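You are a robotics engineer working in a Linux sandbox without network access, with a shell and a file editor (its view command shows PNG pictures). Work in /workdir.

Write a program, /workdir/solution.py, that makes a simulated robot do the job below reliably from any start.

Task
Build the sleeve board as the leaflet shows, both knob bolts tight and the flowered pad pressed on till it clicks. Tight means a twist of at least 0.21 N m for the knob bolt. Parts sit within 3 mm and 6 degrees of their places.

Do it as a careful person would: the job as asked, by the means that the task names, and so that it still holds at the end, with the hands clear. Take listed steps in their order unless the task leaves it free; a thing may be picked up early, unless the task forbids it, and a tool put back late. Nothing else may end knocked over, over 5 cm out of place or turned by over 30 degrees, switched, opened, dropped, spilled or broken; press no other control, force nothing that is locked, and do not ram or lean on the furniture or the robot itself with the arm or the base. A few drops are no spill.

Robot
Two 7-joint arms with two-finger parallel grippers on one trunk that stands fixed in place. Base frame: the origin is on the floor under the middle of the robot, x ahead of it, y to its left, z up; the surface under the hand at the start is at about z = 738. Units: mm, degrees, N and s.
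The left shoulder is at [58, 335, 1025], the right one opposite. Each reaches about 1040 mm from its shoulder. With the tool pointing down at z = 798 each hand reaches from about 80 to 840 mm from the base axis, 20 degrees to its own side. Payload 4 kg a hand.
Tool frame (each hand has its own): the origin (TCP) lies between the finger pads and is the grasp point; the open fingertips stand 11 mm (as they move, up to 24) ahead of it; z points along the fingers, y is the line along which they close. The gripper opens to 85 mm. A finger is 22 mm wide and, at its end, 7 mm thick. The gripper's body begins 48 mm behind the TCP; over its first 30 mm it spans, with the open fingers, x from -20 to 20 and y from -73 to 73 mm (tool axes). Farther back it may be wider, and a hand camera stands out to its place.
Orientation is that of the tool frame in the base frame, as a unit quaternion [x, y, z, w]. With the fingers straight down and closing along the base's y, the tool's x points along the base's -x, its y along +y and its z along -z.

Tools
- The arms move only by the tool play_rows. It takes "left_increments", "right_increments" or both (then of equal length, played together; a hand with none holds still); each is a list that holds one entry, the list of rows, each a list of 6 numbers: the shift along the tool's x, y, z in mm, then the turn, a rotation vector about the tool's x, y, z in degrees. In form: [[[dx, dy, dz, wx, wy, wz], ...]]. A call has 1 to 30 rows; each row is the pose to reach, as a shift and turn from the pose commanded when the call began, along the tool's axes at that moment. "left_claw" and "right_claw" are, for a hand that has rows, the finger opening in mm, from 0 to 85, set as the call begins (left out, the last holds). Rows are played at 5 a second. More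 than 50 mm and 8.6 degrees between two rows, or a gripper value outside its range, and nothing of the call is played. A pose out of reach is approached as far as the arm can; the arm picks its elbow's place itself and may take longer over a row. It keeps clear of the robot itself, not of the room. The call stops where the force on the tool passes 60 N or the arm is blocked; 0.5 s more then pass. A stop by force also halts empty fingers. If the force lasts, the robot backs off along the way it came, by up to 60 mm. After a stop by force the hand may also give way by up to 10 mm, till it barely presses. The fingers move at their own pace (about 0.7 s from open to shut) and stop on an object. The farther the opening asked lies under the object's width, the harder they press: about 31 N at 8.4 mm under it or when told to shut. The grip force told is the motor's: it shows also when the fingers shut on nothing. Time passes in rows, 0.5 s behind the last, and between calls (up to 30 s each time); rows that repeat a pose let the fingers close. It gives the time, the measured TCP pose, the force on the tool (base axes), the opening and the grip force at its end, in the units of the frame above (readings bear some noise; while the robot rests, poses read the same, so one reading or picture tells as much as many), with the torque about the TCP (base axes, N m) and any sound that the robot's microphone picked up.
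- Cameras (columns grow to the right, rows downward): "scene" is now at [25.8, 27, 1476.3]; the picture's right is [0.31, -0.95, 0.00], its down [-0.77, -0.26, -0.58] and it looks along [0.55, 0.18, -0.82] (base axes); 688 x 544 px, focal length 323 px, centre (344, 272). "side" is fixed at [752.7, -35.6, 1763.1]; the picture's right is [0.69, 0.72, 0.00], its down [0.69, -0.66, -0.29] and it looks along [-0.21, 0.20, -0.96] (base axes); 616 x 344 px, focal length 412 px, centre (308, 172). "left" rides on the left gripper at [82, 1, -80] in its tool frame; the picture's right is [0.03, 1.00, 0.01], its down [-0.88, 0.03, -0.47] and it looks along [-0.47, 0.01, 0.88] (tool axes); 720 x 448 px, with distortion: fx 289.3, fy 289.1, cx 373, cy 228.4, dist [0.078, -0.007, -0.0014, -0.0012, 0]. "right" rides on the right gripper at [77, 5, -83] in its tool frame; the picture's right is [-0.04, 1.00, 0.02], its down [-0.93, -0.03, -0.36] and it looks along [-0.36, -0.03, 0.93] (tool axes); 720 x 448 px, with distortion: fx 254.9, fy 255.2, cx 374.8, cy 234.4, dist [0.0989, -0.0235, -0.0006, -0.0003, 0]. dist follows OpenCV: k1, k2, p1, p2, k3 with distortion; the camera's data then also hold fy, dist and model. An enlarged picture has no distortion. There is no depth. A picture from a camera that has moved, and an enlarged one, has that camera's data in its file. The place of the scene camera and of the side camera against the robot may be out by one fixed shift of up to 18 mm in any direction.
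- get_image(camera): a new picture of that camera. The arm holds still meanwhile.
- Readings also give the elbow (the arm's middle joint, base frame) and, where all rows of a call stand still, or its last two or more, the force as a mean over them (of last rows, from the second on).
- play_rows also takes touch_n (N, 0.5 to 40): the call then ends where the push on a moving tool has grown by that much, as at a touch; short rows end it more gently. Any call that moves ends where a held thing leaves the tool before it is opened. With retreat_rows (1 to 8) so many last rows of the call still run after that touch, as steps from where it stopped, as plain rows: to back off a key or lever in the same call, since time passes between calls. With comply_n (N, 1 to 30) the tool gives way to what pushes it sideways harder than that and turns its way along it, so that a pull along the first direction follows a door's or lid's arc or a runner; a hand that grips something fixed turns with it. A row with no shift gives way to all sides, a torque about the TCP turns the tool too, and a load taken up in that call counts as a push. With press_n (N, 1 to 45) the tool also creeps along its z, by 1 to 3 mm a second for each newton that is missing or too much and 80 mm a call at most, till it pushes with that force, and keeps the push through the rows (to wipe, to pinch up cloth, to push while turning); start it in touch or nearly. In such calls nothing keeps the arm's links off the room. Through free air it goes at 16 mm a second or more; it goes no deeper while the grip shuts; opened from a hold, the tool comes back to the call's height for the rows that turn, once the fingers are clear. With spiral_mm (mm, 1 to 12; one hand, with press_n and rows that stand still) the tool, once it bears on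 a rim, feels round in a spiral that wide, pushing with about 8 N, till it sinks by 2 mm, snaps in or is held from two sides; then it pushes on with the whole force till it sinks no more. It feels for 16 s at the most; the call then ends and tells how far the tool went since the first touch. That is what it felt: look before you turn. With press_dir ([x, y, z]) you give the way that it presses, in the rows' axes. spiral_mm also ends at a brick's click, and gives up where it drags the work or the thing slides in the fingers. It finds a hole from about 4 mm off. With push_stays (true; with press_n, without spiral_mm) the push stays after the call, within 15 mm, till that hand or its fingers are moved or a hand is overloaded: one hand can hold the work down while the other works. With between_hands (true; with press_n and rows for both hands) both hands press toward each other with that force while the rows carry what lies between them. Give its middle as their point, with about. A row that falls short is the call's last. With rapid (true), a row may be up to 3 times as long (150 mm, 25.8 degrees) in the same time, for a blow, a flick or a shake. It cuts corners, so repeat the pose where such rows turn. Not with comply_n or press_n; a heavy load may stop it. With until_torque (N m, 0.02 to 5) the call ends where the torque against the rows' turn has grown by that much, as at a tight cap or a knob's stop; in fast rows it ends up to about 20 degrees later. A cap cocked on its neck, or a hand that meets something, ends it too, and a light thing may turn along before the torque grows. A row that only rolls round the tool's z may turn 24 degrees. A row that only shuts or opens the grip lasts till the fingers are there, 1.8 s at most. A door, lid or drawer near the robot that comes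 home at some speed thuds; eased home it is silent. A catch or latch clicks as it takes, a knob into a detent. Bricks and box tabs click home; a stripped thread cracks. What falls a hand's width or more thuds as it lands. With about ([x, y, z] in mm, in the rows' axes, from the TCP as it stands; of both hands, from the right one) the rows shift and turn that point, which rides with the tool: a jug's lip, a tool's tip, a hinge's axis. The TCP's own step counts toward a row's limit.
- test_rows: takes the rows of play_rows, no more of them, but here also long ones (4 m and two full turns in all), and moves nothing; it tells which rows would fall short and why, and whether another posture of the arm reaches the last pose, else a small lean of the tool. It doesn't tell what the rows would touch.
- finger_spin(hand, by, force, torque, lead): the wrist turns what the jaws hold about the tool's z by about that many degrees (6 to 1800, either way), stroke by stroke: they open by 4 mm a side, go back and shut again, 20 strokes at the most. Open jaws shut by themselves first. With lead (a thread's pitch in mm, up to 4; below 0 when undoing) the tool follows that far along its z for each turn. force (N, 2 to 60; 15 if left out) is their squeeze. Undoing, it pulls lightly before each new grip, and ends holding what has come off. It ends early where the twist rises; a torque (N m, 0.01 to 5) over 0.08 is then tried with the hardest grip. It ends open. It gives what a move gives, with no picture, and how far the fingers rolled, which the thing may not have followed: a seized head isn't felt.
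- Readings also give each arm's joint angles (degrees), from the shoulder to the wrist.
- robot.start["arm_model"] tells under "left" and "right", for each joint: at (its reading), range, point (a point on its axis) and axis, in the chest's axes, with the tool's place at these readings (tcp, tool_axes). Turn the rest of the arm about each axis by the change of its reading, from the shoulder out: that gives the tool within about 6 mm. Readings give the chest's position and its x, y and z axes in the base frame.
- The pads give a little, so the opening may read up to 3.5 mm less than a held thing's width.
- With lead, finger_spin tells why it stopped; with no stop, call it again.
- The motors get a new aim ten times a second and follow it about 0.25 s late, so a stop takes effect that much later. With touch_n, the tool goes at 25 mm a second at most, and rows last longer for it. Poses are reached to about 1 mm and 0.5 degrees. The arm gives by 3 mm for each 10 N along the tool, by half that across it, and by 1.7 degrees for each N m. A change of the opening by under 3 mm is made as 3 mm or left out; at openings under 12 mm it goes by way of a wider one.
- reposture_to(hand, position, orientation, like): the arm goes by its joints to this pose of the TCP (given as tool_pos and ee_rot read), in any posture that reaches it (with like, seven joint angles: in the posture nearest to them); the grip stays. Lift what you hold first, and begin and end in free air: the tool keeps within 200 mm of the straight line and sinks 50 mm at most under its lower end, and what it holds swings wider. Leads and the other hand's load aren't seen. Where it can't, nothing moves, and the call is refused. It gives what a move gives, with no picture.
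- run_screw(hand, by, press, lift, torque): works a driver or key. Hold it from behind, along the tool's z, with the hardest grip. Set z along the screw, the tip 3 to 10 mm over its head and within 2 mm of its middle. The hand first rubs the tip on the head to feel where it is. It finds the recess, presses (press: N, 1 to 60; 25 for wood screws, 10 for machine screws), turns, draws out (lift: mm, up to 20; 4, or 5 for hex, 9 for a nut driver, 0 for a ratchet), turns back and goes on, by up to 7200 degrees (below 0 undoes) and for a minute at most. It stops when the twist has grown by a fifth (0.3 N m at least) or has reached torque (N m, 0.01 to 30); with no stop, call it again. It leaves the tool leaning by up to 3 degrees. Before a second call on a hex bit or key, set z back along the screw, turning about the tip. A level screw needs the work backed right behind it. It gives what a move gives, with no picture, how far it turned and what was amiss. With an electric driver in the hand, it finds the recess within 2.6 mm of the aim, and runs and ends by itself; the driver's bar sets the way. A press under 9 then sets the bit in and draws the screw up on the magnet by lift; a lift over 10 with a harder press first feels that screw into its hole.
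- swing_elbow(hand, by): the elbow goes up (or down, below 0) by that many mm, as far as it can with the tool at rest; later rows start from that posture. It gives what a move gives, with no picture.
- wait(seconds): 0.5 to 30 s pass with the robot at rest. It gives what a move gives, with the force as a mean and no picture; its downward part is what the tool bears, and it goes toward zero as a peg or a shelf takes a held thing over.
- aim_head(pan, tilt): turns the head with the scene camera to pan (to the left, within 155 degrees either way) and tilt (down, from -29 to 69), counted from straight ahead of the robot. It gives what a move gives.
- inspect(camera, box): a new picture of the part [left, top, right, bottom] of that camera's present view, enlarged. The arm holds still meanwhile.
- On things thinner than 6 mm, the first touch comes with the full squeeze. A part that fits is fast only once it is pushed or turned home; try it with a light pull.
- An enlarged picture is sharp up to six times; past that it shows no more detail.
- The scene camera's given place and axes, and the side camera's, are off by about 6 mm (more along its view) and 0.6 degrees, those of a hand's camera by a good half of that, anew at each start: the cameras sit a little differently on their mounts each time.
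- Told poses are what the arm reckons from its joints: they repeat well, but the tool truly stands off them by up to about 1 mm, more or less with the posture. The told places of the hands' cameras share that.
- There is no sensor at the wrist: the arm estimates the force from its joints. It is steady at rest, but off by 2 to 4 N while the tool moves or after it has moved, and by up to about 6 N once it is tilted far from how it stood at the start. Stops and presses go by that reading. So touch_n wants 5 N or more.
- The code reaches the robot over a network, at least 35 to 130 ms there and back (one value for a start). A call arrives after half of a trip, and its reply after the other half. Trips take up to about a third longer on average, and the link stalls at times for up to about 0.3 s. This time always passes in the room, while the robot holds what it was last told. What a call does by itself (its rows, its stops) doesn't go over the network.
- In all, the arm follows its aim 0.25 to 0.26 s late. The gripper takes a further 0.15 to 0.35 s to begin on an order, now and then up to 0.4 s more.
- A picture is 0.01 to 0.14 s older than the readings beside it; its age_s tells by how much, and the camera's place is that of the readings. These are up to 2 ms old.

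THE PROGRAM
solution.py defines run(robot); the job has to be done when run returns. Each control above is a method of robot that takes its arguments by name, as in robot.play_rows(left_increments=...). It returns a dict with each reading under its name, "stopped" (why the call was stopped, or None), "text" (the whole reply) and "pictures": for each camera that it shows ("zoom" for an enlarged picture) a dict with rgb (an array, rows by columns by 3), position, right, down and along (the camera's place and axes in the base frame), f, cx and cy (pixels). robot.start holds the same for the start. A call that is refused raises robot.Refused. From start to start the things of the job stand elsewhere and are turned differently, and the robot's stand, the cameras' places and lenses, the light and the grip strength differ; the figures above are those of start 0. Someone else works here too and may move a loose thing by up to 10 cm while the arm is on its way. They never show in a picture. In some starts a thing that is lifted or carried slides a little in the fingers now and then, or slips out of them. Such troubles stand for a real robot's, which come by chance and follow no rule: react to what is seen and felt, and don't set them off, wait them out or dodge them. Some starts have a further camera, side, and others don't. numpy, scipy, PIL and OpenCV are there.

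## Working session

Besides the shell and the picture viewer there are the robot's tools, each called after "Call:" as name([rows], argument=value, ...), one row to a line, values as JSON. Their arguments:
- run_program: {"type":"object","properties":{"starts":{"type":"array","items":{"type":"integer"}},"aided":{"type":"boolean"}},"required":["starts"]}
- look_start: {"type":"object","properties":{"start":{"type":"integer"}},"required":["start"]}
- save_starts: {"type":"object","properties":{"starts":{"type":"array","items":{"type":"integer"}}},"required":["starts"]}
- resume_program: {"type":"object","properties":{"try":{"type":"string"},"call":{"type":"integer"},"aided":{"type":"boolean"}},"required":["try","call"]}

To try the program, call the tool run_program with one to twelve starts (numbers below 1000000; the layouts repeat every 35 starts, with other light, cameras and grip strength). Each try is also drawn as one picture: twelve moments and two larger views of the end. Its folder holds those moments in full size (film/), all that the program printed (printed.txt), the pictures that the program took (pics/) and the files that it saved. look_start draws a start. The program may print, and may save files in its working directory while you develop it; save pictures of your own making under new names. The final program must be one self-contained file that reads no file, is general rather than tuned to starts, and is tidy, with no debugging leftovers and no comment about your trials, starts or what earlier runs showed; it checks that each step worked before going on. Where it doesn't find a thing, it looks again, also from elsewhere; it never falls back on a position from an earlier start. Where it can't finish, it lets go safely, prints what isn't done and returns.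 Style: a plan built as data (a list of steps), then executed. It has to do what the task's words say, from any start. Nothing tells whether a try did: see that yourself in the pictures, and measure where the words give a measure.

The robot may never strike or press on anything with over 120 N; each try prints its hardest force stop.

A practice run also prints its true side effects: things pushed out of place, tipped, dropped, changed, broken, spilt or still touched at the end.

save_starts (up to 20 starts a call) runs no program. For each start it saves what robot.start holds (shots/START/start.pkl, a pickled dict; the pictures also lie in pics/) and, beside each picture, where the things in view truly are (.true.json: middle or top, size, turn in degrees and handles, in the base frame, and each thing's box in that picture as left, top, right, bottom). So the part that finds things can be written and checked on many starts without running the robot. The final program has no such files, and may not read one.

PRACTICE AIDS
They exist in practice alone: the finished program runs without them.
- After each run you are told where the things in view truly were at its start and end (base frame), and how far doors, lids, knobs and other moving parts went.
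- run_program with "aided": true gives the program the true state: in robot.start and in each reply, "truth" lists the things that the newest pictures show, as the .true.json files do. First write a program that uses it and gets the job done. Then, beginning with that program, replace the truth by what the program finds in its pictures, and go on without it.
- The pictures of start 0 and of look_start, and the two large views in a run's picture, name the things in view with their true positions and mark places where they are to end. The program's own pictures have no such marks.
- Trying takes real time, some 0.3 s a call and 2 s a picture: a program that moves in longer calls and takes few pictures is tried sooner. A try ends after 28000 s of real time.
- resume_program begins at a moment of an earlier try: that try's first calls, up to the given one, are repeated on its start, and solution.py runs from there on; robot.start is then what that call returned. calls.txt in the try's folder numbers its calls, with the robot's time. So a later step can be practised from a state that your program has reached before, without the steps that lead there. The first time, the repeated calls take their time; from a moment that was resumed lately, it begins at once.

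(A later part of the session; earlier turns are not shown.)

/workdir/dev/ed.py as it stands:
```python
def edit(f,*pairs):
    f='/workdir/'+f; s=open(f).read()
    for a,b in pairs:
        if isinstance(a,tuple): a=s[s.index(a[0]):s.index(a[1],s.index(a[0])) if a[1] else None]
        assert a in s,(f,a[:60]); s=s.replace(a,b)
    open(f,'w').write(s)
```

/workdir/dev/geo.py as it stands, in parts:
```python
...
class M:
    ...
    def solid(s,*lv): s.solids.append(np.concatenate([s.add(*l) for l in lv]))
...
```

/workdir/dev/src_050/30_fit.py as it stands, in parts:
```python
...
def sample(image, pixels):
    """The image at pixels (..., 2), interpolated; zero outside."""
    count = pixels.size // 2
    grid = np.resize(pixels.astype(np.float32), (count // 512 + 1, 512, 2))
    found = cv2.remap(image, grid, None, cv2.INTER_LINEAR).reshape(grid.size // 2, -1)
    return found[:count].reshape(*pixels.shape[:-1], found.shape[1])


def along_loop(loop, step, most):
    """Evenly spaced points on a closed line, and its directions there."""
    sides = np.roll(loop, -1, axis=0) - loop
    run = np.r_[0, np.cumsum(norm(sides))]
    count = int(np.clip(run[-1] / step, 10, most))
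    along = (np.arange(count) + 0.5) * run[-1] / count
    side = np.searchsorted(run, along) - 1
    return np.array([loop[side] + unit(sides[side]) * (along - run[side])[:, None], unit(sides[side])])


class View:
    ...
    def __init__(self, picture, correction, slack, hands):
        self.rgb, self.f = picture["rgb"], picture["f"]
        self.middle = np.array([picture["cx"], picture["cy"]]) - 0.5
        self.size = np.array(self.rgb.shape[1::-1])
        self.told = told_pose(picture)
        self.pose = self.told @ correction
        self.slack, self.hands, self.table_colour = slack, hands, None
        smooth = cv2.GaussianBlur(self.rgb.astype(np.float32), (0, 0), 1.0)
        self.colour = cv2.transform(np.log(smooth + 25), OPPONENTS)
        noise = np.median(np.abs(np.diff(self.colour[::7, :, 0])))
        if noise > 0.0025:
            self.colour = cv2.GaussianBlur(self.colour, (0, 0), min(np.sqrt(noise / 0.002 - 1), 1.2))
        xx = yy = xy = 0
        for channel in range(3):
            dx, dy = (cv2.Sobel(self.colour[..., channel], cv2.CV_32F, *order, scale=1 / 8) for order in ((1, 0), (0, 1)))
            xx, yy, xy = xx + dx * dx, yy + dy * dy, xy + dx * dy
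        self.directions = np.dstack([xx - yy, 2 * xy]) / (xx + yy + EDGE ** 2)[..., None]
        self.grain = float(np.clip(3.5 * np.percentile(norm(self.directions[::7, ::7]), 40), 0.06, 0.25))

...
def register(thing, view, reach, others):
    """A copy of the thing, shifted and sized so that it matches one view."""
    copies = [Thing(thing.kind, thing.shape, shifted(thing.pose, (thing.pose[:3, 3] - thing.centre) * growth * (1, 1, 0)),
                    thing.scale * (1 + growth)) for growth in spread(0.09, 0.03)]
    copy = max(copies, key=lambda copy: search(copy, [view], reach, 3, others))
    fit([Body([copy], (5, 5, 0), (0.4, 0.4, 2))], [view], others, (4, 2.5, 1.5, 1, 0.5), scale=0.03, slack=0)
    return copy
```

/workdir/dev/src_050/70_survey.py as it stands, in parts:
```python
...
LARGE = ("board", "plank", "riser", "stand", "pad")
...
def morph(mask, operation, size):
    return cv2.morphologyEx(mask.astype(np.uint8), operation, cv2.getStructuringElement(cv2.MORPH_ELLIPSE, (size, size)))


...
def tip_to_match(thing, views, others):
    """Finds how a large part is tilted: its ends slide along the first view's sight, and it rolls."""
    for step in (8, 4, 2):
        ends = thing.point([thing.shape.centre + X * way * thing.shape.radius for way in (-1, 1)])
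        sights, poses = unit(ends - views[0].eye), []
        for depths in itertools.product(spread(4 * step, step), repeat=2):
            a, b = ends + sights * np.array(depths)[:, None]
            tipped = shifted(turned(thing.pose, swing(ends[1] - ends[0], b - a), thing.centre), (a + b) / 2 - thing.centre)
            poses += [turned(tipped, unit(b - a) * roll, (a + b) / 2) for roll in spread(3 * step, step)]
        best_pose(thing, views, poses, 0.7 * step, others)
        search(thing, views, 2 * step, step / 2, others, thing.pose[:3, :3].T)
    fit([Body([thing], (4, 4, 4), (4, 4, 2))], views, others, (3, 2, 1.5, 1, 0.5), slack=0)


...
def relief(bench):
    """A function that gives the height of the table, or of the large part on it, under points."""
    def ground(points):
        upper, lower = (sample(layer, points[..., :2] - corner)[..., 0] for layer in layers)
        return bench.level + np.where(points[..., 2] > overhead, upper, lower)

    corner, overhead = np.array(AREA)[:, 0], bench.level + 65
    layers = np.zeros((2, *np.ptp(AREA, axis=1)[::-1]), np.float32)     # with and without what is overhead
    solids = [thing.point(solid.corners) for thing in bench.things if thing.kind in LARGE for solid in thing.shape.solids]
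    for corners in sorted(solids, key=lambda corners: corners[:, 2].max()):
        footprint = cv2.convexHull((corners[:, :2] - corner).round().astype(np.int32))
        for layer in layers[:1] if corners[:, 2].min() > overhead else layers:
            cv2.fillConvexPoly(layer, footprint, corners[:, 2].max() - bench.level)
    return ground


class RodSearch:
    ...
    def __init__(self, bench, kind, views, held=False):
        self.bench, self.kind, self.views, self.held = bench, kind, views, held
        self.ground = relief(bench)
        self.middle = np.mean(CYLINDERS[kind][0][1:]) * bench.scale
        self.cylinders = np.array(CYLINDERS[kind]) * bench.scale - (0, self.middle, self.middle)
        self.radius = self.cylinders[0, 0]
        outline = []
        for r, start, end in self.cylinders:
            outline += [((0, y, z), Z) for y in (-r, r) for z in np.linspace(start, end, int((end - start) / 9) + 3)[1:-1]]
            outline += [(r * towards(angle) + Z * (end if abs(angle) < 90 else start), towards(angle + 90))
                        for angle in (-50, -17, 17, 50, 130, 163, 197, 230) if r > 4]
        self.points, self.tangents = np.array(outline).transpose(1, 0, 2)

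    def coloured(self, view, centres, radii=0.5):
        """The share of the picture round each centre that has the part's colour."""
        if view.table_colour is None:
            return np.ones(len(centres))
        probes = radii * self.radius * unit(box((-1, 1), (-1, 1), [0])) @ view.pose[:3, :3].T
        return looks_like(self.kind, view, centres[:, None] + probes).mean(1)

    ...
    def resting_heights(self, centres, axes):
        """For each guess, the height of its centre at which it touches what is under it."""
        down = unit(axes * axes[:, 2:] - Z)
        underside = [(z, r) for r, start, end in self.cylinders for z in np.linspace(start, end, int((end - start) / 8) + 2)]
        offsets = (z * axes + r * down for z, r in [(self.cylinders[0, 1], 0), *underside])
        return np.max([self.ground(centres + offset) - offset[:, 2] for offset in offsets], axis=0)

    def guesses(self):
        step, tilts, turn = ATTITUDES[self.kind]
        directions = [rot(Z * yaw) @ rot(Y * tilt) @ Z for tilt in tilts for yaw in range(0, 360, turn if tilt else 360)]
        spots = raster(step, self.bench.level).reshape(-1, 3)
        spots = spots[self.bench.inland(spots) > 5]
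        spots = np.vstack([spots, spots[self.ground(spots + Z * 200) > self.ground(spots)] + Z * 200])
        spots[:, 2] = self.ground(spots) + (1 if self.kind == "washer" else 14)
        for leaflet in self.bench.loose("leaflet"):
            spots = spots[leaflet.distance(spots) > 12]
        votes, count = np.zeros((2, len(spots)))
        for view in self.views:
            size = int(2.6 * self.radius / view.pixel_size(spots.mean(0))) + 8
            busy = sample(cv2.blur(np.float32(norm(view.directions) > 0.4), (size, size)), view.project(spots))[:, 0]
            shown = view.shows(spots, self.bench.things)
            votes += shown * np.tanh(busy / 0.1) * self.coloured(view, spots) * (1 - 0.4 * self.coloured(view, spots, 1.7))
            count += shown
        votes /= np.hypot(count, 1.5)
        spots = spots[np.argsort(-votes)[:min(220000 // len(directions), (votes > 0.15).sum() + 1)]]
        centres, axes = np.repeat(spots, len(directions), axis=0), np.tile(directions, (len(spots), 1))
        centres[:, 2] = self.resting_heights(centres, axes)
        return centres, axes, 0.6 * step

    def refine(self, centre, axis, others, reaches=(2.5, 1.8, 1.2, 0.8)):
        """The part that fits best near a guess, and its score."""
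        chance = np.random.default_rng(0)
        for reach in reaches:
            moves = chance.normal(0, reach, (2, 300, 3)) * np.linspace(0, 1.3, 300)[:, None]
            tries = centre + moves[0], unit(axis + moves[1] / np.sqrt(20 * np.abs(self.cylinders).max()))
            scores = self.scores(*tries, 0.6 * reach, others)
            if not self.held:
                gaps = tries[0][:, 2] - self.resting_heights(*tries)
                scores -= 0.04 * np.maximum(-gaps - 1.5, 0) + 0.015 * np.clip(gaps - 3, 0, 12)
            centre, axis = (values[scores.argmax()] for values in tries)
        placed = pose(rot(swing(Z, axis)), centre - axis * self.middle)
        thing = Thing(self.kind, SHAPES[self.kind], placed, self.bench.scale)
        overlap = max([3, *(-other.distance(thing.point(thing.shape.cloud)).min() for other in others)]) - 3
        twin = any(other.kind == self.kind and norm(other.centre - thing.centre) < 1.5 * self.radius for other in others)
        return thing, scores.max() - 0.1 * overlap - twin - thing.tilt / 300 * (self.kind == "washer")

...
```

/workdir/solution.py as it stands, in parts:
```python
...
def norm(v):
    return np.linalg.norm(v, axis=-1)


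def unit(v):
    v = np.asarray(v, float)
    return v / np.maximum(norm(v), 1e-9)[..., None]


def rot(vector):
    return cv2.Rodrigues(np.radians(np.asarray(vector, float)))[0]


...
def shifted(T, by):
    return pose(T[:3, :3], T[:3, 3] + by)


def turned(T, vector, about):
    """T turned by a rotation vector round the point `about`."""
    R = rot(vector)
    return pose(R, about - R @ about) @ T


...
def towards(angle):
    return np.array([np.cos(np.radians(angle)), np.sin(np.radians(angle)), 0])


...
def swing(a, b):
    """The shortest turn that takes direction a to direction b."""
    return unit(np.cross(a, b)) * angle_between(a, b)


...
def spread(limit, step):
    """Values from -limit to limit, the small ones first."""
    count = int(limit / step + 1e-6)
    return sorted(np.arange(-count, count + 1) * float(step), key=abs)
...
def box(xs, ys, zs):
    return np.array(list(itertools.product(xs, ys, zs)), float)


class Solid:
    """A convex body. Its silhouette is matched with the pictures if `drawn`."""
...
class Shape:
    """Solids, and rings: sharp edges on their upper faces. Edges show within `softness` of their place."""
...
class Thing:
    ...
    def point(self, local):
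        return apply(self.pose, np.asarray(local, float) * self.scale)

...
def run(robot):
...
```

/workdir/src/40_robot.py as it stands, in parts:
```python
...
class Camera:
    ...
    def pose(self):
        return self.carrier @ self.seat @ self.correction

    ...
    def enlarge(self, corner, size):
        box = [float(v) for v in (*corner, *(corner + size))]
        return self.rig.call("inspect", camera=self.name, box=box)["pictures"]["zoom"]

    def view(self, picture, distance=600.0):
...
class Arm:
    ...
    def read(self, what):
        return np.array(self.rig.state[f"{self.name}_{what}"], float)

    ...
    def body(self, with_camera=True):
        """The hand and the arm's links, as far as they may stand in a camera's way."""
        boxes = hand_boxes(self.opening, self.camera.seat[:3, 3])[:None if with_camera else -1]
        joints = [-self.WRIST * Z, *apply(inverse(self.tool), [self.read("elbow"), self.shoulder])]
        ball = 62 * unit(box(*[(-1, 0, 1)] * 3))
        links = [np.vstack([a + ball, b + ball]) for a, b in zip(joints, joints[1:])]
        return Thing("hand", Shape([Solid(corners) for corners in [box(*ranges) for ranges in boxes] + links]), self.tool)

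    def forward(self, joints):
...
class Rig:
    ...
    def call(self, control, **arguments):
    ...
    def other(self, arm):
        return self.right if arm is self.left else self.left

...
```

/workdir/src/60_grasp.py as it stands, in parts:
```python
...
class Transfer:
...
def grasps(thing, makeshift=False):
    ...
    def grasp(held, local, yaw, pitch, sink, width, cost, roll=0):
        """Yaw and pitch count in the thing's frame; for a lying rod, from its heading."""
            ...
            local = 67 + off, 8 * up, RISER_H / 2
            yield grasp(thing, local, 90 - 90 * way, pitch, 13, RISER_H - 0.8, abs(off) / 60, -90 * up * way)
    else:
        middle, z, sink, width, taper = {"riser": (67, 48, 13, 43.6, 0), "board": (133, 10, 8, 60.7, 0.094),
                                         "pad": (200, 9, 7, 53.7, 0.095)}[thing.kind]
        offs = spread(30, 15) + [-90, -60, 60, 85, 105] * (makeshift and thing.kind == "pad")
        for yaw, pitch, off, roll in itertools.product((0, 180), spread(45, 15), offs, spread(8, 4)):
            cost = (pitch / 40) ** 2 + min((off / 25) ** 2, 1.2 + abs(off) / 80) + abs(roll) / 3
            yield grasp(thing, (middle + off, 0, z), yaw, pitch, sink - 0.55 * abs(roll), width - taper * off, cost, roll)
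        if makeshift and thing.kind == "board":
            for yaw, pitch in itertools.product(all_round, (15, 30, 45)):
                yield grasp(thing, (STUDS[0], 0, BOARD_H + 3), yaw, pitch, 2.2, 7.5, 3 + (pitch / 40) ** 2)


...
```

```bash
cd /workdir && cat src/80_handling.py src/90_job.py
```

```text
# ---------------------------------------------------------------- taking, setting down, pushing

TOUCH = 6.0   # N

# Where a lying thing is touched to drag it: a point of it, and how far its top is above that.
DRAGGING = {"board": (133 * X, BOARD_H), "pad": (200 * X, PAD_H), "washer": (0 * X, WASHER_H), "dowel": (20 * Z, 5.9)}


def lower(arm, goal):
    """Goes to the goal slowly; True if something was touched before it."""
    free = arm.force[2]
    for _ in range(3):     # the force reading wanders, so a stop with no load behind it does not count
        if not arm.line_to(goal, 4.5, touch_n=TOUCH):
            return False
        if arm.force[2] > free + 4:
            break
    return True


def from_under(deck, arm):
    """The level move that draws the held thing out from under the deck, as far as it lies there."""
    side = np.sign(deck.local(arm.tool[:3, 3])[1])
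    x, y, z = deck.local(arm.held.point(arm.held.shape.cloud)).T
    under = (z < -5) & (x > deck.shape.low[0]) & (x < deck.shape.high[0] + 5) & (np.abs(y) < 48)
    return deck.pose[:3, 1] * side * np.max(deck.shape.high[1] - side * y[under], initial=0)


def pick(bench, thing, goals, makeshift=False):
    """Takes the thing up with a grasp that suits one of the goals; None if a close look leaves none."""
    hover = None
    for _ in range(4):
        transfer = best_transfer(bench, thing, goals, makeshift)
        if not transfer:
            return None
        arm, grasp = transfer.arm, transfer.grasp
        rise = max(bench.level + 95 - grasp.tool[2, 3], 40)
        if hover is not None and apart(arm.tool, shifted(grasp.tool, Z * rise)) < 70:
            break
        hover = arm.within_reach(shifted(grasp.tool, Z * rise))
        bench.rest(bench.rig.other(arm))
        bench.travel(arm, hover, max(transfer.opening, 60))
        examine(bench, thing)
    else:
        raise Trouble(f"the {thing.kind} does not keep still")
    bench.grasps_tried.append(grasp.tool)
    arm.line_to(shifted(grasp.tool, Z * 30), opening=transfer.opening, touch_n=2 * TOUCH)
    if lower(arm, shifted(grasp.tool, Z * 2)):
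        raise Trouble(f"the fingers met something on their way to the {thing.kind}")
    arm.centre_on(grasp.tool, 0.5)
    if bench.hand_room(arm, grasp.tool, grasp.width, [thing]) < 0.5:     # a thin thing: feel for the ground
        if push(arm, 5, 3) > 4.2:     # the board's free end gives way
            arm.centre_on(shifted(grasp.tool, -Z * 0.7), 0.4)
    arm.set_fingers(0)
    if not -4.5 < arm.opening - grasp.width < 3:
        raise Trouble(f"the fingers missed the {thing.kind}")
    arm.held, arm.grip = thing, inverse(arm.tool) @ grasp.tool @ grasp.grip
    arm.grip[1] = grasp.grip[1]
    arm.grip[:3, :3] = Rotation.from_matrix(arm.grip[:3, :3]).as_matrix()
    aside = from_under(bench.deck, arm)
    arm.taken_at = shifted(arm.tool, aside)
    moves = [Z * 2, Z * 5, *np.linspace(Z * 10, Z * 18 + aside, int(norm(aside) / 8) + 2), Z * 28 + aside, Z * 40 + aside]
    arm.play([arm.within_reach(shifted(arm.tool, move)) for move in moves])
    return transfer


def let_go(arm):
    arm.held = None
    if arm.read("gripper_force") > 5:
        arm.set_fingers(arm.opening + 14)
    arm.rise(40)


def set_down(bench, arm, tool):
    bench.travel(arm, arm.within_reach(shifted(tool, Z * 35)))
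    lower(arm, tool)
    let_go(arm)


def push(arm, depth, force, home=np.inf):
    """Pushes straight down till the tool has sunk by `depth` or bears `force`, then eases off.

    Beyond `home`, it is enough that the force rises steeply.
    The arm bends sideways under the load; each step is aimed so as to make up for that.
    Returns how far the tool got.
    """
    start, rest, free = arm.tool[:3, 3], arm.force, 0
    for _ in range(70):
        sunk, load = start[2] - arm.tool[2, 3], arm.force - rest
        if sunk > home:
            force = min(force, load[2] + 18)
        if sunk > depth - 0.5 or load[2] > force:
            break
        free = (free + 1) * (load[2] < 2.5)
        drift = (start - arm.tool[:3, 3]) * (1, 1, 0)
        ahead = -Z * min(1.5 if free < 7 else 4, depth - sunk) if free else -arm.give() @ Z * 4.5
        held_back = norm(load[:2]) > 4 and drift @ load < 0
        if arm.play([shifted(arm.tool, ahead + (0 if held_back else 0.7) * drift)] * 2):
            break
    sunk = max(sunk, start[2] - arm.tool[2, 3])
    arm.shift(arm.give() @ Z * max(arm.force[2] - rest[2] - 2, 0))
    return sunk


def fingertips_on(bench, arm, thing, local, opening=0, sink=0.01, pitches=(0, 15, -15, 30, -30), onward=(0, 0, 0)):
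    """The cost and the tool pose with which a hand best brings its fingertips to a point of a thing."""
    angles = list(itertools.product(heading(arm.tool[:3, 0]) + np.arange(0, 360, 15), pitches))
    tools = np.array([pinch(thing.point(local), yaw, pitch, 0, sink, opening) for yaw, pitch in angles])
    costs = np.maximum(arm.strain(pose(p=Z * 10) @ tools), arm.strain(pose(p=onward) @ tools))
    costs += [abs(pitch) / 20 + apart(tool, arm.tool) / 2000 for (_, pitch), tool in zip(angles, tools)]
    for i in costs.argsort()[:np.isfinite(costs).sum()]:
        if all(bench.hand_room(arm, tool, opening, [thing]) > 2 for tool in (tools[i], shifted(tools[i], onward))):
            return costs[i], tools[i]
    return np.inf, None


def point_at(bench, thing, local, onward=(0, 0, 0)):
    """Brings shut fingers just over a point of a thing; returns the arm and the tool's pose at the touch."""
    cost, tool, arm = min(((*fingertips_on(bench, arm, thing, local, onward=onward), arm) for arm in bench.rig.arms),
                          key=lambda choice: choice[0])
    if np.isinf(cost):
        raise Trouble(f"no hand reaches the {thing.kind} to press on it")
    bench.rest(bench.rig.other(arm))
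    bench.travel(arm, arm.within_reach(shifted(tool, Z * 25)))
    arm.set_fingers(0)
    if lower(arm, shifted(tool, Z * 3)):
        arm.shift(Z * 5)
    arm.centre_on(shifted(tool, Z * (arm.tool[2, 3] - tool[2, 3])), 0.7)
    return arm, tool


def drag(bench, thing, by):
    """Draws a thing over the table with the fingertips on its top."""
    examine(bench, thing)
    local, height = DRAGGING[thing.kind]
    arm = point_at(bench, thing, thing.local(thing.point(local) + Z * height * thing.scale), by)[0]
    push(arm, 10, 4)
    arm.shift(-arm.give() @ Z * 7)
    arm.shift(by, 4)
    arm.rise(30)
    thing.pose = shifted(thing.pose, by)
    search(thing, views_of(bench, some_points(thing), 40), 24, 18, bench.things)


def press(bench, part, local, home, force):
    """Presses a point of a part down to the height `home`; returns how far above that it stayed."""
    arm, tool = point_at(bench, part, local)
    way = arm.tool[2, 3] - tool[2, 3] + part.point(local)[2] - home
    sunk = push(arm, way + 6, force, way)
    arm.rise(22 + sunk)
    return way - sunk


# ---------------------------------------------------------------- fitting the parts

@dataclass(frozen=True)
class Seat:
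    """A part's place along the work, and the heights of its origin on its way in."""
    kind: str
    x: float
    mouth: float        # it first meets the work
    caught: float       # it has found its way in
    release: float      # from here on it may be let go
    home: float


LOWER_DOWELS = [Seat("dowel", x, 18, 15.8, 12, 4) for x in DOWEL_HOLES]
RISER = Seat("riser", 0, 44, 35, 20, 18)
UPPER_DOWELS = [Seat("dowel", x, 78, 75.5, 71, 51.5) for x in DOWEL_HOLES]
BOARD = Seat("board", 0, 92, 87, 80, 78)
WASHERS = [Seat("washer", x, 98, 103, 97, 94) for x in BOLT_HOLES]
BOLTS = [Seat("bolt", x, 97, 55, 18, 7) for x in BOLT_HOLES]
PAD = Seat("pad", 0, 102, 100, 98, 94)
SEATS = [*LOWER_DOWELS, RISER, *UPPER_DOWELS, BOARD, *WASHERS, *BOLTS, PAD]

SETTING_FORCE = {"dowel": 18, "riser": 20, "board": 28, "washer": 5, "bolt": 9, "pad": 12}     # N
PRESSING = {"dowel": ((0, 0, DOWEL_H), 50), "riser": ((77.5, 0, RISER_H), 40), "board": ((90, 0, BOARD_H), 45)}
AIMS = [np.zeros(3), *(0.9 * towards(angle) for angle in (90, 210, 330))]     # off the seat, push by push
TIGHT = 0.4     # N m


def goals_for(bench, seat):
    goal = bench.on_work(seat.x, seat.release)
    return lambda thing_pose: spun(goal, thing_pose) if SHAPES[seat.kind].is_round else [goal]


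def effort(bench, thing, seat):
    transfer = best_transfer(bench, thing, goals_for(bench, seat))
    return transfer.cost if transfer else np.inf


def lay_aside(bench, thing, limit=np.inf):
    """Sets out to move the thing to where it is fitted with less effort than `limit`; False if it cannot be."""
    seat = next(seat for seat in SEATS if seat.kind == thing.kind and seat not in bench.seated)
    goals = stopover(bench, thing, goals_for(bench, seat), limit)
    transfer = goals and pick(bench, thing, goals, makeshift=True)
    if transfer:
        set_down(bench, transfer.arm, transfer.goal @ inverse(transfer.arm.grip))
        thing.pose = laid_level(thing, bench.level).pose
    return bool(goals)


def draw_clear(bench, thing):
    """Draws a part that lies hemmed in to where it has more room; False if it cannot be."""
    def room(by):
        points = thing.point(thing.shape.cloud[::3]) + by
        return min(bench.room(points, but=[thing], table=False), bench.inland(points).min())

    if thing.kind not in DRAGGING or thing.centre[2] > bench.level + 15:
        return False
    moves = [length * towards(angle) for length in (25, 45, 70) for angle in range(0, 360, 20)]
    moves = [by for by in moves if all(room(by * share) > min(room(0) - 1, 8) for share in (0.2, 0.4, 0.7))]
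    by = max(moves, key=lambda by: room(by) - 0.1 * norm(by), default=0)
    if room(by) < room(0) + 10:
        return False
    drag(bench, thing, by)
    return True


def in_the_way(bench, thing, seat):
    """The small parts that rest on the thing or stand where it is to go."""
    lifted = [(thing.at(shifted(thing.pose, Z * z)), -0.5) for z in range(6, 50, 10)]
    lowered = [(thing.at(bench.on_work(seat.x, seat.home + z)), 5) for z in range(0, 50, 10)]
    return [other for other in bench.loose(*CYLINDERS) if other is not thing and any(
        ghost.distance(other.point(other.shape.cloud)).min() < margin for ghost, margin in lifted + lowered)]


def fetch(bench, seat):
    """Takes up the handiest part for a seat, after clearing its way and moving it to hand."""
    def rank(thing):
        on_work = bench.plank.distance(some_points(thing)).min() < 5
        return min(effort(bench, thing, seat), 6) + 4 * len(in_the_way(bench, thing, seat)) - 3 * on_work

    if not bench.loose(seat.kind):
        raise Trouble(f"no {seat.kind} is to be seen")
    for _ in range(8):
        thing = min(bench.loose(seat.kind), key=rank)
        if any(lay_aside(bench, other) for other in in_the_way(bench, thing, seat)):
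            continue
        cost = effort(bench, thing, seat)
        if cost > 2 and lay_aside(bench, thing, cost - 1):
            continue
        if np.isinf(cost) and not draw_clear(bench, thing):
            break
        transfer = pick(bench, thing, goals_for(bench, seat))
        if transfer:
            return transfer
    raise Trouble(f"no hand can take the {seat.kind} as it lies")


def try_entering(bench, arm, seat, widening):
    """Lines the held part up over its seat and feels for the way in; True if it has found it."""
    def tool_at(z, off):
        target = shifted(bench.on_work(seat.x, z), off)
        return (spun(target, part.pose)[0] if part.shape.is_round else target) @ inverse(arm.grip)

    def height():
        return (part.pose[2, 3] - bench.level) / bench.scale

    part, force, off = arm.held, SETTING_FORCE[seat.kind], np.zeros(3)
    middle = np.mean({"riser": DOWEL_HOLES, "board": DOWEL_HOLES, "pad": STUDS}.get(seat.kind, 0))
    for gap in (8, 2.5):
        measure_grip(bench, arm, bench.on_work(seat.x + middle, seat.mouth)[:3, 3])
        if seat in BOLTS:     # its tip goes into the washer and draws that over the hole
            off = (bench.seated[WASHERS[BOLTS.index(seat)]].pose - bench.on_work(seat.x, 0))[:3, 3] * (1, 1, 0)
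        lower(arm, tool_at(seat.mouth + gap, off))
    point = apply(arm.grip, X * middle)
    if seat in BOLTS:
        arm.centre_on(tool_at(height(), off), point=point)
        depth = height() - seat.mouth + 2
        if push(arm, depth, force) < depth - 0.5:
            arm.back_off(0.7)
    for aim in AIMS:
        arm.centre_on(tool_at(height(), widening * aim), point=point)
        start = height()
        if start - push(arm, (start - seat.release + 2) * bench.scale, force) / bench.scale < seat.caught:
            return True
        arm.back_off(0.7)
    arm.rise(seat.mouth + 10 - height(), 4)
    return False


def bring(bench, seat):
    """Fetches a part and sets it into its seat, where it is not there yet, and sees that it stays."""
    if seat not in bench.seated:
        transfer = fetch(bench, seat)
        arm, part = transfer.arm, transfer.arm.held
        above = shifted(transfer.goal, Z * (seat.mouth - seat.release + 22)) @ inverse(arm.grip)
        bench.travel(arm, arm.within_reach(above))
        watch_from_aside(bench, bench.rig.other(arm), part.centre * (1, 1, 0) + Z * (part.pose[2, 3] - 15))
        bench.rig.sounds.clear()
        try:
            if not any(try_entering(bench, arm, seat, widening) for widening in (1, -1.3, 1.8, -2.2)):
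                raise Trouble(f"the {seat.kind} does not go in")
        except Trouble:
            if arm.held:     # one that slipped out just here may well have dropped into its seat
                raise
        let_go(arm)
        bench.seated[seat] = part
    confirm_seated(bench, seat)


def press_down(bench, seat, local, force):
    """Presses a seated part towards home; returns how far above that it stayed, by touch."""
    return press(bench, bench.seated[seat], local, bench.on_work(0, seat.home + local[2])[2, 3], force)


def mark_home(bench, seat):
    part = bench.seated[seat]
    T = bench.on_work(seat.x, 0) if part.shape.is_round else part.pose
    part.pose = flat(*T[:2, 3], bench.level + seat.home * bench.scale, heading(T[:3, 0]))


def press_in(bench, seat):
    bring(bench, seat)
    if not -4 < press_down(bench, seat, *PRESSING[seat.kind]) < 1.2:
        raise Trouble(f"the {seat.kind} has not gone home")
    mark_home(bench, seat)


def snap_on(bench, seat):
    """Presses the pad on over each stud; it has to click and to lie flat."""
    def clicked():
        return any(word in sound for sound in bench.rig.sounds for word in ("snap", "click"))

    bring(bench, seat)
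    gaps = [press_down(bench, seat, (x, 0, PAD_H), 30 if clicked() else 48) for x in (np.mean(STUDS), *STUDS)]
    if not clicked() or max(gaps[1:]) > 1.5:
        raise Trouble("the pad has not clicked on")
    mark_home(bench, seat)


# ---------------------------------------------------------------- tightening the bolts

def steadying(bench, arm, board):
    """The cost and the pose for a hand to hold the board's free end, clear of the hand on the knobs."""
    angles = list(itertools.product((225, 250, 305), (0, 180), spread(45, 15)))
    tools = np.array([board.pose @ pinch(np.array([x, 0, 8]) * board.scale, yaw, pitch, 0, 10, 48)
                      for x, yaw, pitch in angles])
    best = np.inf, None
    for tool, strain in zip(tools, arm.strain(pose(p=Z * 20) @ tools)):
        points = apply(tool, arm.outside(70)[0])
        leeway = min(norm((points - board.point((x, 0, 0)))[:, :2]).min() for x in BOLT_HOLES)
        cost = strain + max(0, 175 - leeway) / 40 + angle_between(tool[:3, 2], -Z) / 200
        if leeway > 130 and cost < best[0] and bench.hand_room(arm, tool, 70, [board]) > 8:
            best = cost, tool
    return best


def hold_work(bench):
    """Grips the board with one hand, so that the work cannot turn along; returns the other hand."""
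    def cost(arm):
        knobs = max(fingertips_on(bench, bench.rig.other(arm), bench.seated[seat], KNOB, 29, 5, [0])[0] for seat in BOLTS)
        return knobs + steadying(bench, arm, board)[0] - 3 * arm.side * board.pose[1, 0]

    board = bench.seated[BOARD]
    helper = min(bench.rig.arms, key=cost)
    if np.isinf(cost(helper)):
        raise Trouble("the hands do not reach the knobs and the board")
    bench.rest(bench.rig.other(helper))
    grip = inverse(board.pose) @ steadying(bench, helper, board)[1]
    bench.travel(helper, helper.within_reach(shifted(board.pose @ grip, Z * 40)), 70)
    follow_work(bench, views_of(bench, some_points(board), 20))
    if lower(helper, board.pose @ grip):
        raise Trouble("the fingers met something on their way to the board")
    helper.centre_on(board.pose @ grip, 0.5)
    helper.set_fingers(0)
    if helper.opening < 30:
        raise Trouble("the fingers missed the board")
    return bench.rig.other(helper)


def screw_down(bench, arm, seat):
    """Turns a knob till the twist has reached TIGHT and the knob is seen to bear on its washer."""
    def on_knob():
        tool = fingertips_on(bench, arm, bolt, KNOB, 29, 5, [0])[1]
        if tool is None:
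            raise Trouble("the hand does not reach the knob")
        return tool

    def spin(by, torque):
        return bench.rig.call("finger_spin", hand=arm.name, by=by, force=25, torque=torque, lead=1.0)["stopped"] or ""

    bolt, tight = bench.seated[seat], False
    for _ in range(9):
        bench.travel(arm, arm.within_reach(shifted(on_knob(), Z * 30)), 50)
        measure_seated(bench, seat)
        if tight and bolt.pose[2, 3] < bench.on_work(0, seat.home + 1.5)[2, 3]:
            return
        tool = on_knob()
        if lower(arm, tool):
            raise Trouble("the fingers met something on their way to the knob")
        arm.centre_on(tool)
        tight = "torque asked" in spin(1800, TIGHT)
        if tight:
            spin(60, 1.25 * TIGHT)
        arm.rise(30)
    raise Trouble("the bolt does not get tight")


def tighten(bench, *seats):
    arm = hold_work(bench)
    for seat in seats:
        screw_down(bench, arm, seat)
    let_go(bench.rig.other(arm))


# ---------------------------------------------------------------- the plan

def clear_hands(bench):
    """Puts back what is held, lets go of the work and takes both hands to the sides."""
    for arm in bench.rig.arms:
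        if not arm.held and apart(arm.tool, arm.watch) > 10:
            let_go(arm)
    for arm in sorted(bench.rig.arms, key=lambda arm: bool(arm.held)):
        if arm.held:
            set_down(bench, arm, arm.taken_at)
        bench.rest(arm)


def recover(bench):
    """After a mishap: frees the hands and sees anew where everything is."""
    clear_hands(bench)
    if bench.plank:
        survey(bench)
    for seat, part in list(bench.seated.items()):
        uncovered = bench.room(part.point([Z * (part.shape.high[2] + 1)]), but=[part]) > 0
        if seat.kind in ("dowel", "washer") and uncovered:
            confirm_seated(bench, seat)


@dataclass(eq=False)
class Step:
    text: str
    action: callable
    seats: tuple = ()


PLAN = [
    Step("measure the table and the cameras", get_bearings),
    Step("find the parts", survey),
    Step("press the first dowel into the plank", press_in, (LOWER_DOWELS[0],)),
    Step("press the second dowel into the plank", press_in, (LOWER_DOWELS[1],)),
    Step("set the riser on the dowels", press_in, (RISER,)),
    Step("press the first dowel into the riser", press_in, (UPPER_DOWELS[0],)),
    Step("press the second dowel into the riser", press_in, (UPPER_DOWELS[1],)),
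    Step("set the board on the dowels", press_in, (BOARD,)),
    Step("lay the first washer on its hole", bring, (WASHERS[0],)),
    Step("lay the second washer on its hole", bring, (WASHERS[1],)),
    Step("put the first knob bolt in", bring, (BOLTS[0],)),
    Step("put the second knob bolt in", bring, (BOLTS[1],)),
    Step("tighten both knob bolts", tighten, tuple(BOLTS)),
    Step("press the pad on till it clicks", snap_on, (PAD,)),
    Step("take the hands clear", clear_hands),
]
TRIES = 7       # for each step
MISHAPS = (Trouble, ArithmeticError, LookupError, RuntimeError, ValueError, cv2.error)


def execute(bench, plan):
    """Carries the steps out in their order; returns those that are not done."""
    done, failures, upset = set(), dict.fromkeys(plan, 0), False
    while True:
        done = {step for step in done if all(seat in bench.seated for seat in step.seats)}
        pending = [step for step in plan if step not in done]
        if not pending or failures[pending[0]] >= TRIES:
            return pending
        step = pending[0]
        try:
            if upset:
                recover(bench)
            upset = False
            step.action(bench, *step.seats)
            done.add(step)
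        except MISHAPS as mishap:
            print(f"{step.text}: {mishap}")
            failures[step] += 1
            upset = True


def run(robot):
    bench = Bench(Rig(robot))
    pending = execute(bench, PLAN)
    if pending:
        try:
            clear_hands(bench)
            pending = pending[:-1]
        except MISHAPS as mishap:
            print(f"{PLAN[-1].text}: {mishap}")
    print("Not done: " + "; ".join(step.text for step in pending) if pending else "The sleeve board is built.")
```

```bash
cd /workdir && cat > /tmp/tidy.py <<'EOF'
from ed import edit
edit('src/30_fit.py',
("""    run = np.r_[0, np.cumsum(norm(sides))]
    count = int(np.clip(run[-1] / step, 10, most))
    along = (np.arange(count) + 0.5) * run[-1] / count
    side = np.searchsorted(run, along) - 1
    return np.array([loop[side] + unit(sides[side]) * (along - run[side])[:, None], unit(sides[side])])
""",
"""    way = np.r_[0, np.cumsum(norm(sides))]
    count = int(np.clip(way[-1] / step, 10, most))
    along = (np.arange(count) + 0.5) * way[-1] / count
    side = np.searchsorted(way, along) - 1
    return np.array([loop[side] + unit(sides[side]) * (along - way[side])[:, None], unit(sides[side])])
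"""),
("""        for channel in range(3):
            dx, dy = (cv2.Sobel(self.colour[..., channel], cv2.CV_32F, *order, scale=1 / 8) for order in ((1, 0), (0, 1)))
""",
"""        for channel in cv2.split(self.colour):
            dx, dy = (cv2.Sobel(channel, cv2.CV_32F, *order, scale=1 / 8) for order in ((1, 0), (0, 1)))
"""),
("""    copies = [Thing(thing.kind, thing.shape, shifted(thing.pose, (thing.pose[:3, 3] - thing.centre) * growth * (1, 1, 0)),
                    thing.scale * (1 + growth)) for growth in spread(0.09, 0.03)]
""",
"""    lever = (thing.pose[:3, 3] - thing.centre) * (1, 1, 0)
    copies = [Thing(thing.kind, thing.shape, shifted(thing.pose, lever * growth), thing.scale * (1 + growth))
              for growth in spread(0.09, 0.03)]
"""))
edit('src/40_robot.py',
("""        box = [float(v) for v in (*corner, *(corner + size))]
        return self.rig.call("inspect", camera=self.name, box=box)["pictures"]["zoom"]
""",
"""        part = [float(v) for v in (*corner, *(corner + size))]
        return self.rig.call("inspect", camera=self.name, box=part)["pictures"]["zoom"]
"""),
("""        return Thing("hand", Shape([Solid(corners) for corners in [box(*ranges) for ranges in boxes] + links]), self.tool)
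""",
"""        solids = [Solid(corners) for corners in [box(*ranges) for ranges in boxes] + links]
        return Thing("hand", Shape(solids), self.tool)
"""))
edit('src/60_grasp.py',
("""            yield grasp(thing, (middle + off, 0, z), yaw, pitch, sink - 0.55 * abs(roll), width - taper * off, cost, roll)
""",
"""            local = middle + off, 0, z
            yield grasp(thing, local, yaw, pitch, sink - 0.55 * abs(roll), width - taper * off, cost, roll)
"""))
edit('src/70_survey.py',
("""    return cv2.morphologyEx(mask.astype(np.uint8), operation, cv2.getStructuringElement(cv2.MORPH_ELLIPSE, (size, size)))
""",
"""    disc = cv2.getStructuringElement(cv2.MORPH_ELLIPSE, (size, size))
    return cv2.morphologyEx(mask.astype(np.uint8), operation, disc)
"""),
("""            tipped = shifted(turned(thing.pose, swing(ends[1] - ends[0], b - a), thing.centre), (a + b) / 2 - thing.centre)
            poses += [turned(tipped, unit(b - a) * roll, (a + b) / 2) for roll in spread(3 * step, step)]
""",
"""            middle = (a + b) / 2
            tipped = turned(shifted(thing.pose, middle - thing.centre), swing(ends[1] - ends[0], b - a), middle)
            poses += [turned(tipped, unit(b - a) * roll, middle) for roll in spread(3 * step, step)]
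"""),
("""        upper, lower = (sample(layer, points[..., :2] - corner)[..., 0] for layer in layers)
        return bench.level + np.where(points[..., 2] > overhead, upper, lower)
""",
"""        high, low = (sample(layer, points[..., :2] - corner)[..., 0] for layer in layers)
        return bench.level + np.where(points[..., 2] > overhead, high, low)
"""),
("""    solids = [thing.point(solid.corners) for thing in bench.things if thing.kind in LARGE for solid in thing.shape.solids]
""",
"""    solids = [part.point(solid.corners) for part in bench.things if part.kind in LARGE for solid in part.shape.solids]
"""),
("""        outline = []
        for r, start, end in self.cylinders:
            outline += [((0, y, z), Z) for y in (-r, r) for z in np.linspace(start, end, int((end - start) / 9) + 3)[1:-1]]
            outline += [(r * towards(angle) + Z * (end if abs(angle) < 90 else start), towards(angle + 90))
                        for angle in (-50, -17, 17, 50, 130, 163, 197, 230) if r > 4]
        self.points, self.tangents = np.array(outline).transpose(1, 0, 2)
""",
"""        rim = []
        for r, start, end in self.cylinders:
            rim += [((0, y, z), Z) for y in (-r, r) for z in np.linspace(start, end, int((end - start) / 9) + 3)[1:-1]]
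            rim += [(r * towards(angle) + Z * (end if abs(angle) < 90 else start), towards(angle + 90))
                    for angle in (-50, -17, 17, 50, 130, 163, 197, 230) if r > 4]
        self.points, self.tangents = np.array(rim).transpose(1, 0, 2)
"""),
("""        underside = [(z, r) for r, start, end in self.cylinders for z in np.linspace(start, end, int((end - start) / 8) + 2)]
""",
"""        underside = [(z, r) for r, start, end in self.cylinders
                     for z in np.linspace(start, end, int((end - start) / 8) + 2)]
"""),
("""        directions = [rot(Z * yaw) @ rot(Y * tilt) @ Z for tilt in tilts for yaw in range(0, 360, turn if tilt else 360)]
""",
"""        directions = [rot(Z * yaw) @ rot(Y * tilt) @ Z for tilt in tilts
                      for yaw in range(0, 360, turn if tilt else 360)]
"""),
("""            votes += shown * np.tanh(busy / 0.1) * self.coloured(view, spots) * (1 - 0.4 * self.coloured(view, spots, 1.7))
""",
"""            patch = self.coloured(view, spots) * (1 - 0.4 * self.coloured(view, spots, 1.7))
            votes += shown * np.tanh(busy / 0.1) * patch
"""),
("""        twin = any(other.kind == self.kind and norm(other.centre - thing.centre) < 1.5 * self.radius for other in others)
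""",
"""        twin = any(norm(other.centre - thing.centre) < 1.5 * self.radius for other in others if other.kind == self.kind)
"""))
edit('src/80_handling.py',
("""    moves = [Z * 2, Z * 5, *np.linspace(Z * 10, Z * 18 + aside, int(norm(aside) / 8) + 2), Z * 28 + aside, Z * 40 + aside]
""",
"""    outwards = np.linspace(Z * 10, Z * 18 + aside, int(norm(aside) / 8) + 2)
    moves = [Z * 2, Z * 5, *outwards, Z * 28 + aside, Z * 40 + aside]
"""))
for name in ('20_shapes','30_fit','40_robot'):
    p=f'src/{name}.py'; s=open(p).read()
    if not s.startswith('\n'): open(p,'w').write('\n\n'+s)
EOF
cat dev/py; dev/py /tmp/tidy.py; awk 'length>120 {print FILENAME":"FNR": "$0}' src/*.py; for f in src/*.py; do tail -c 50 $f | tail -2 | cat -A | tail -1; done; dev/mk.sh; grep -n -B3 '^# ------' solution.py | head -70
```

```text
#!/bin/sh
cd /workdir; PYTHONPATH=$PYTHONPATH:/workdir/dev exec python3 "$@"
src/90_job.py:202:         knobs = max(fingertips_on(bench, bench.rig.other(arm), bench.seated[seat], KNOB, 29, 5, [0])[0] for seat in BOLTS)
arange(-count, count + 1) * float(step), key=abs)$
return np.vstack(points), np.concatenate(margins)$
    return copy$
        self.head.read_seat()$
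       arm.reposture(arm.watch, arm.watch_joints)$
    return best[1]$
    return sorted(doubts, key=doubts.get)$
    bench.plank = bench.loose("plank")[0]$
e Trouble(f"the {seat.kind} is not in its place")$
    return way - sunk$
ng) if pending else "The sleeve board is built.")$
22-    """A step went otherwise than planned; it may be tried again."""
23-
24-
25:# ---------------------------------------------------------------- geometry
--
107-    return sorted(np.arange(-count, count + 1) * float(step), key=abs)
108-
109-
110:# ---------------------------------------------------------------- the kit
--
316-    return np.vstack(points), np.concatenate(margins)
317-
318-
319:# ---------------------------------------------------------------- fitting models to pictures
--
569-    return copy
570-
571-
572:# ---------------------------------------------------------------- the robot
--
867-        self.head.read_seat()
868-
869-
870:# ---------------------------------------------------------------- what is where, and ways between
--
982-            arm.reposture(arm.watch, arm.watch_joints)
983-
984-
985:# ---------------------------------------------------------------- choosing a hand and a grasp
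--
1198-    return best[1]
1199-
1200-
1201:# ---------------------------------------------------------------- finding the table and the parts
--
1590-    return sorted(doubts, key=doubts.get)
1591-
1592-
1593:# ---------------------------------------------------------------- looking about
--
1714-            resolve(bench, take_stock(bench, views, trusting=False)[:2] if views else [])
1715-
1716-
1717:# ---------------------------------------------------------------- measuring the cameras' true places
--
1811-    bench.plank = bench.loose("plank")[0]
1812-
1813-
1814:# ---------------------------------------------------------------- measuring from near by
--
1942-        raise Trouble(f"the {seat.kind} is not in its place")
1943-
1944-
1945:# ---------------------------------------------------------------- taking, setting down, pushing
--
2095-    return way - sunk
2096-
2097-
2098:# ---------------------------------------------------------------- fitting the parts
--
2274-    mark_home(bench, seat)
2275-
2276-
2277:# ---------------------------------------------------------------- tightening the bolts
--
2349-    let_go(bench.rig.other(arm))
2350-
2351-
2352:# ---------------------------------------------------------------- the plan
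```

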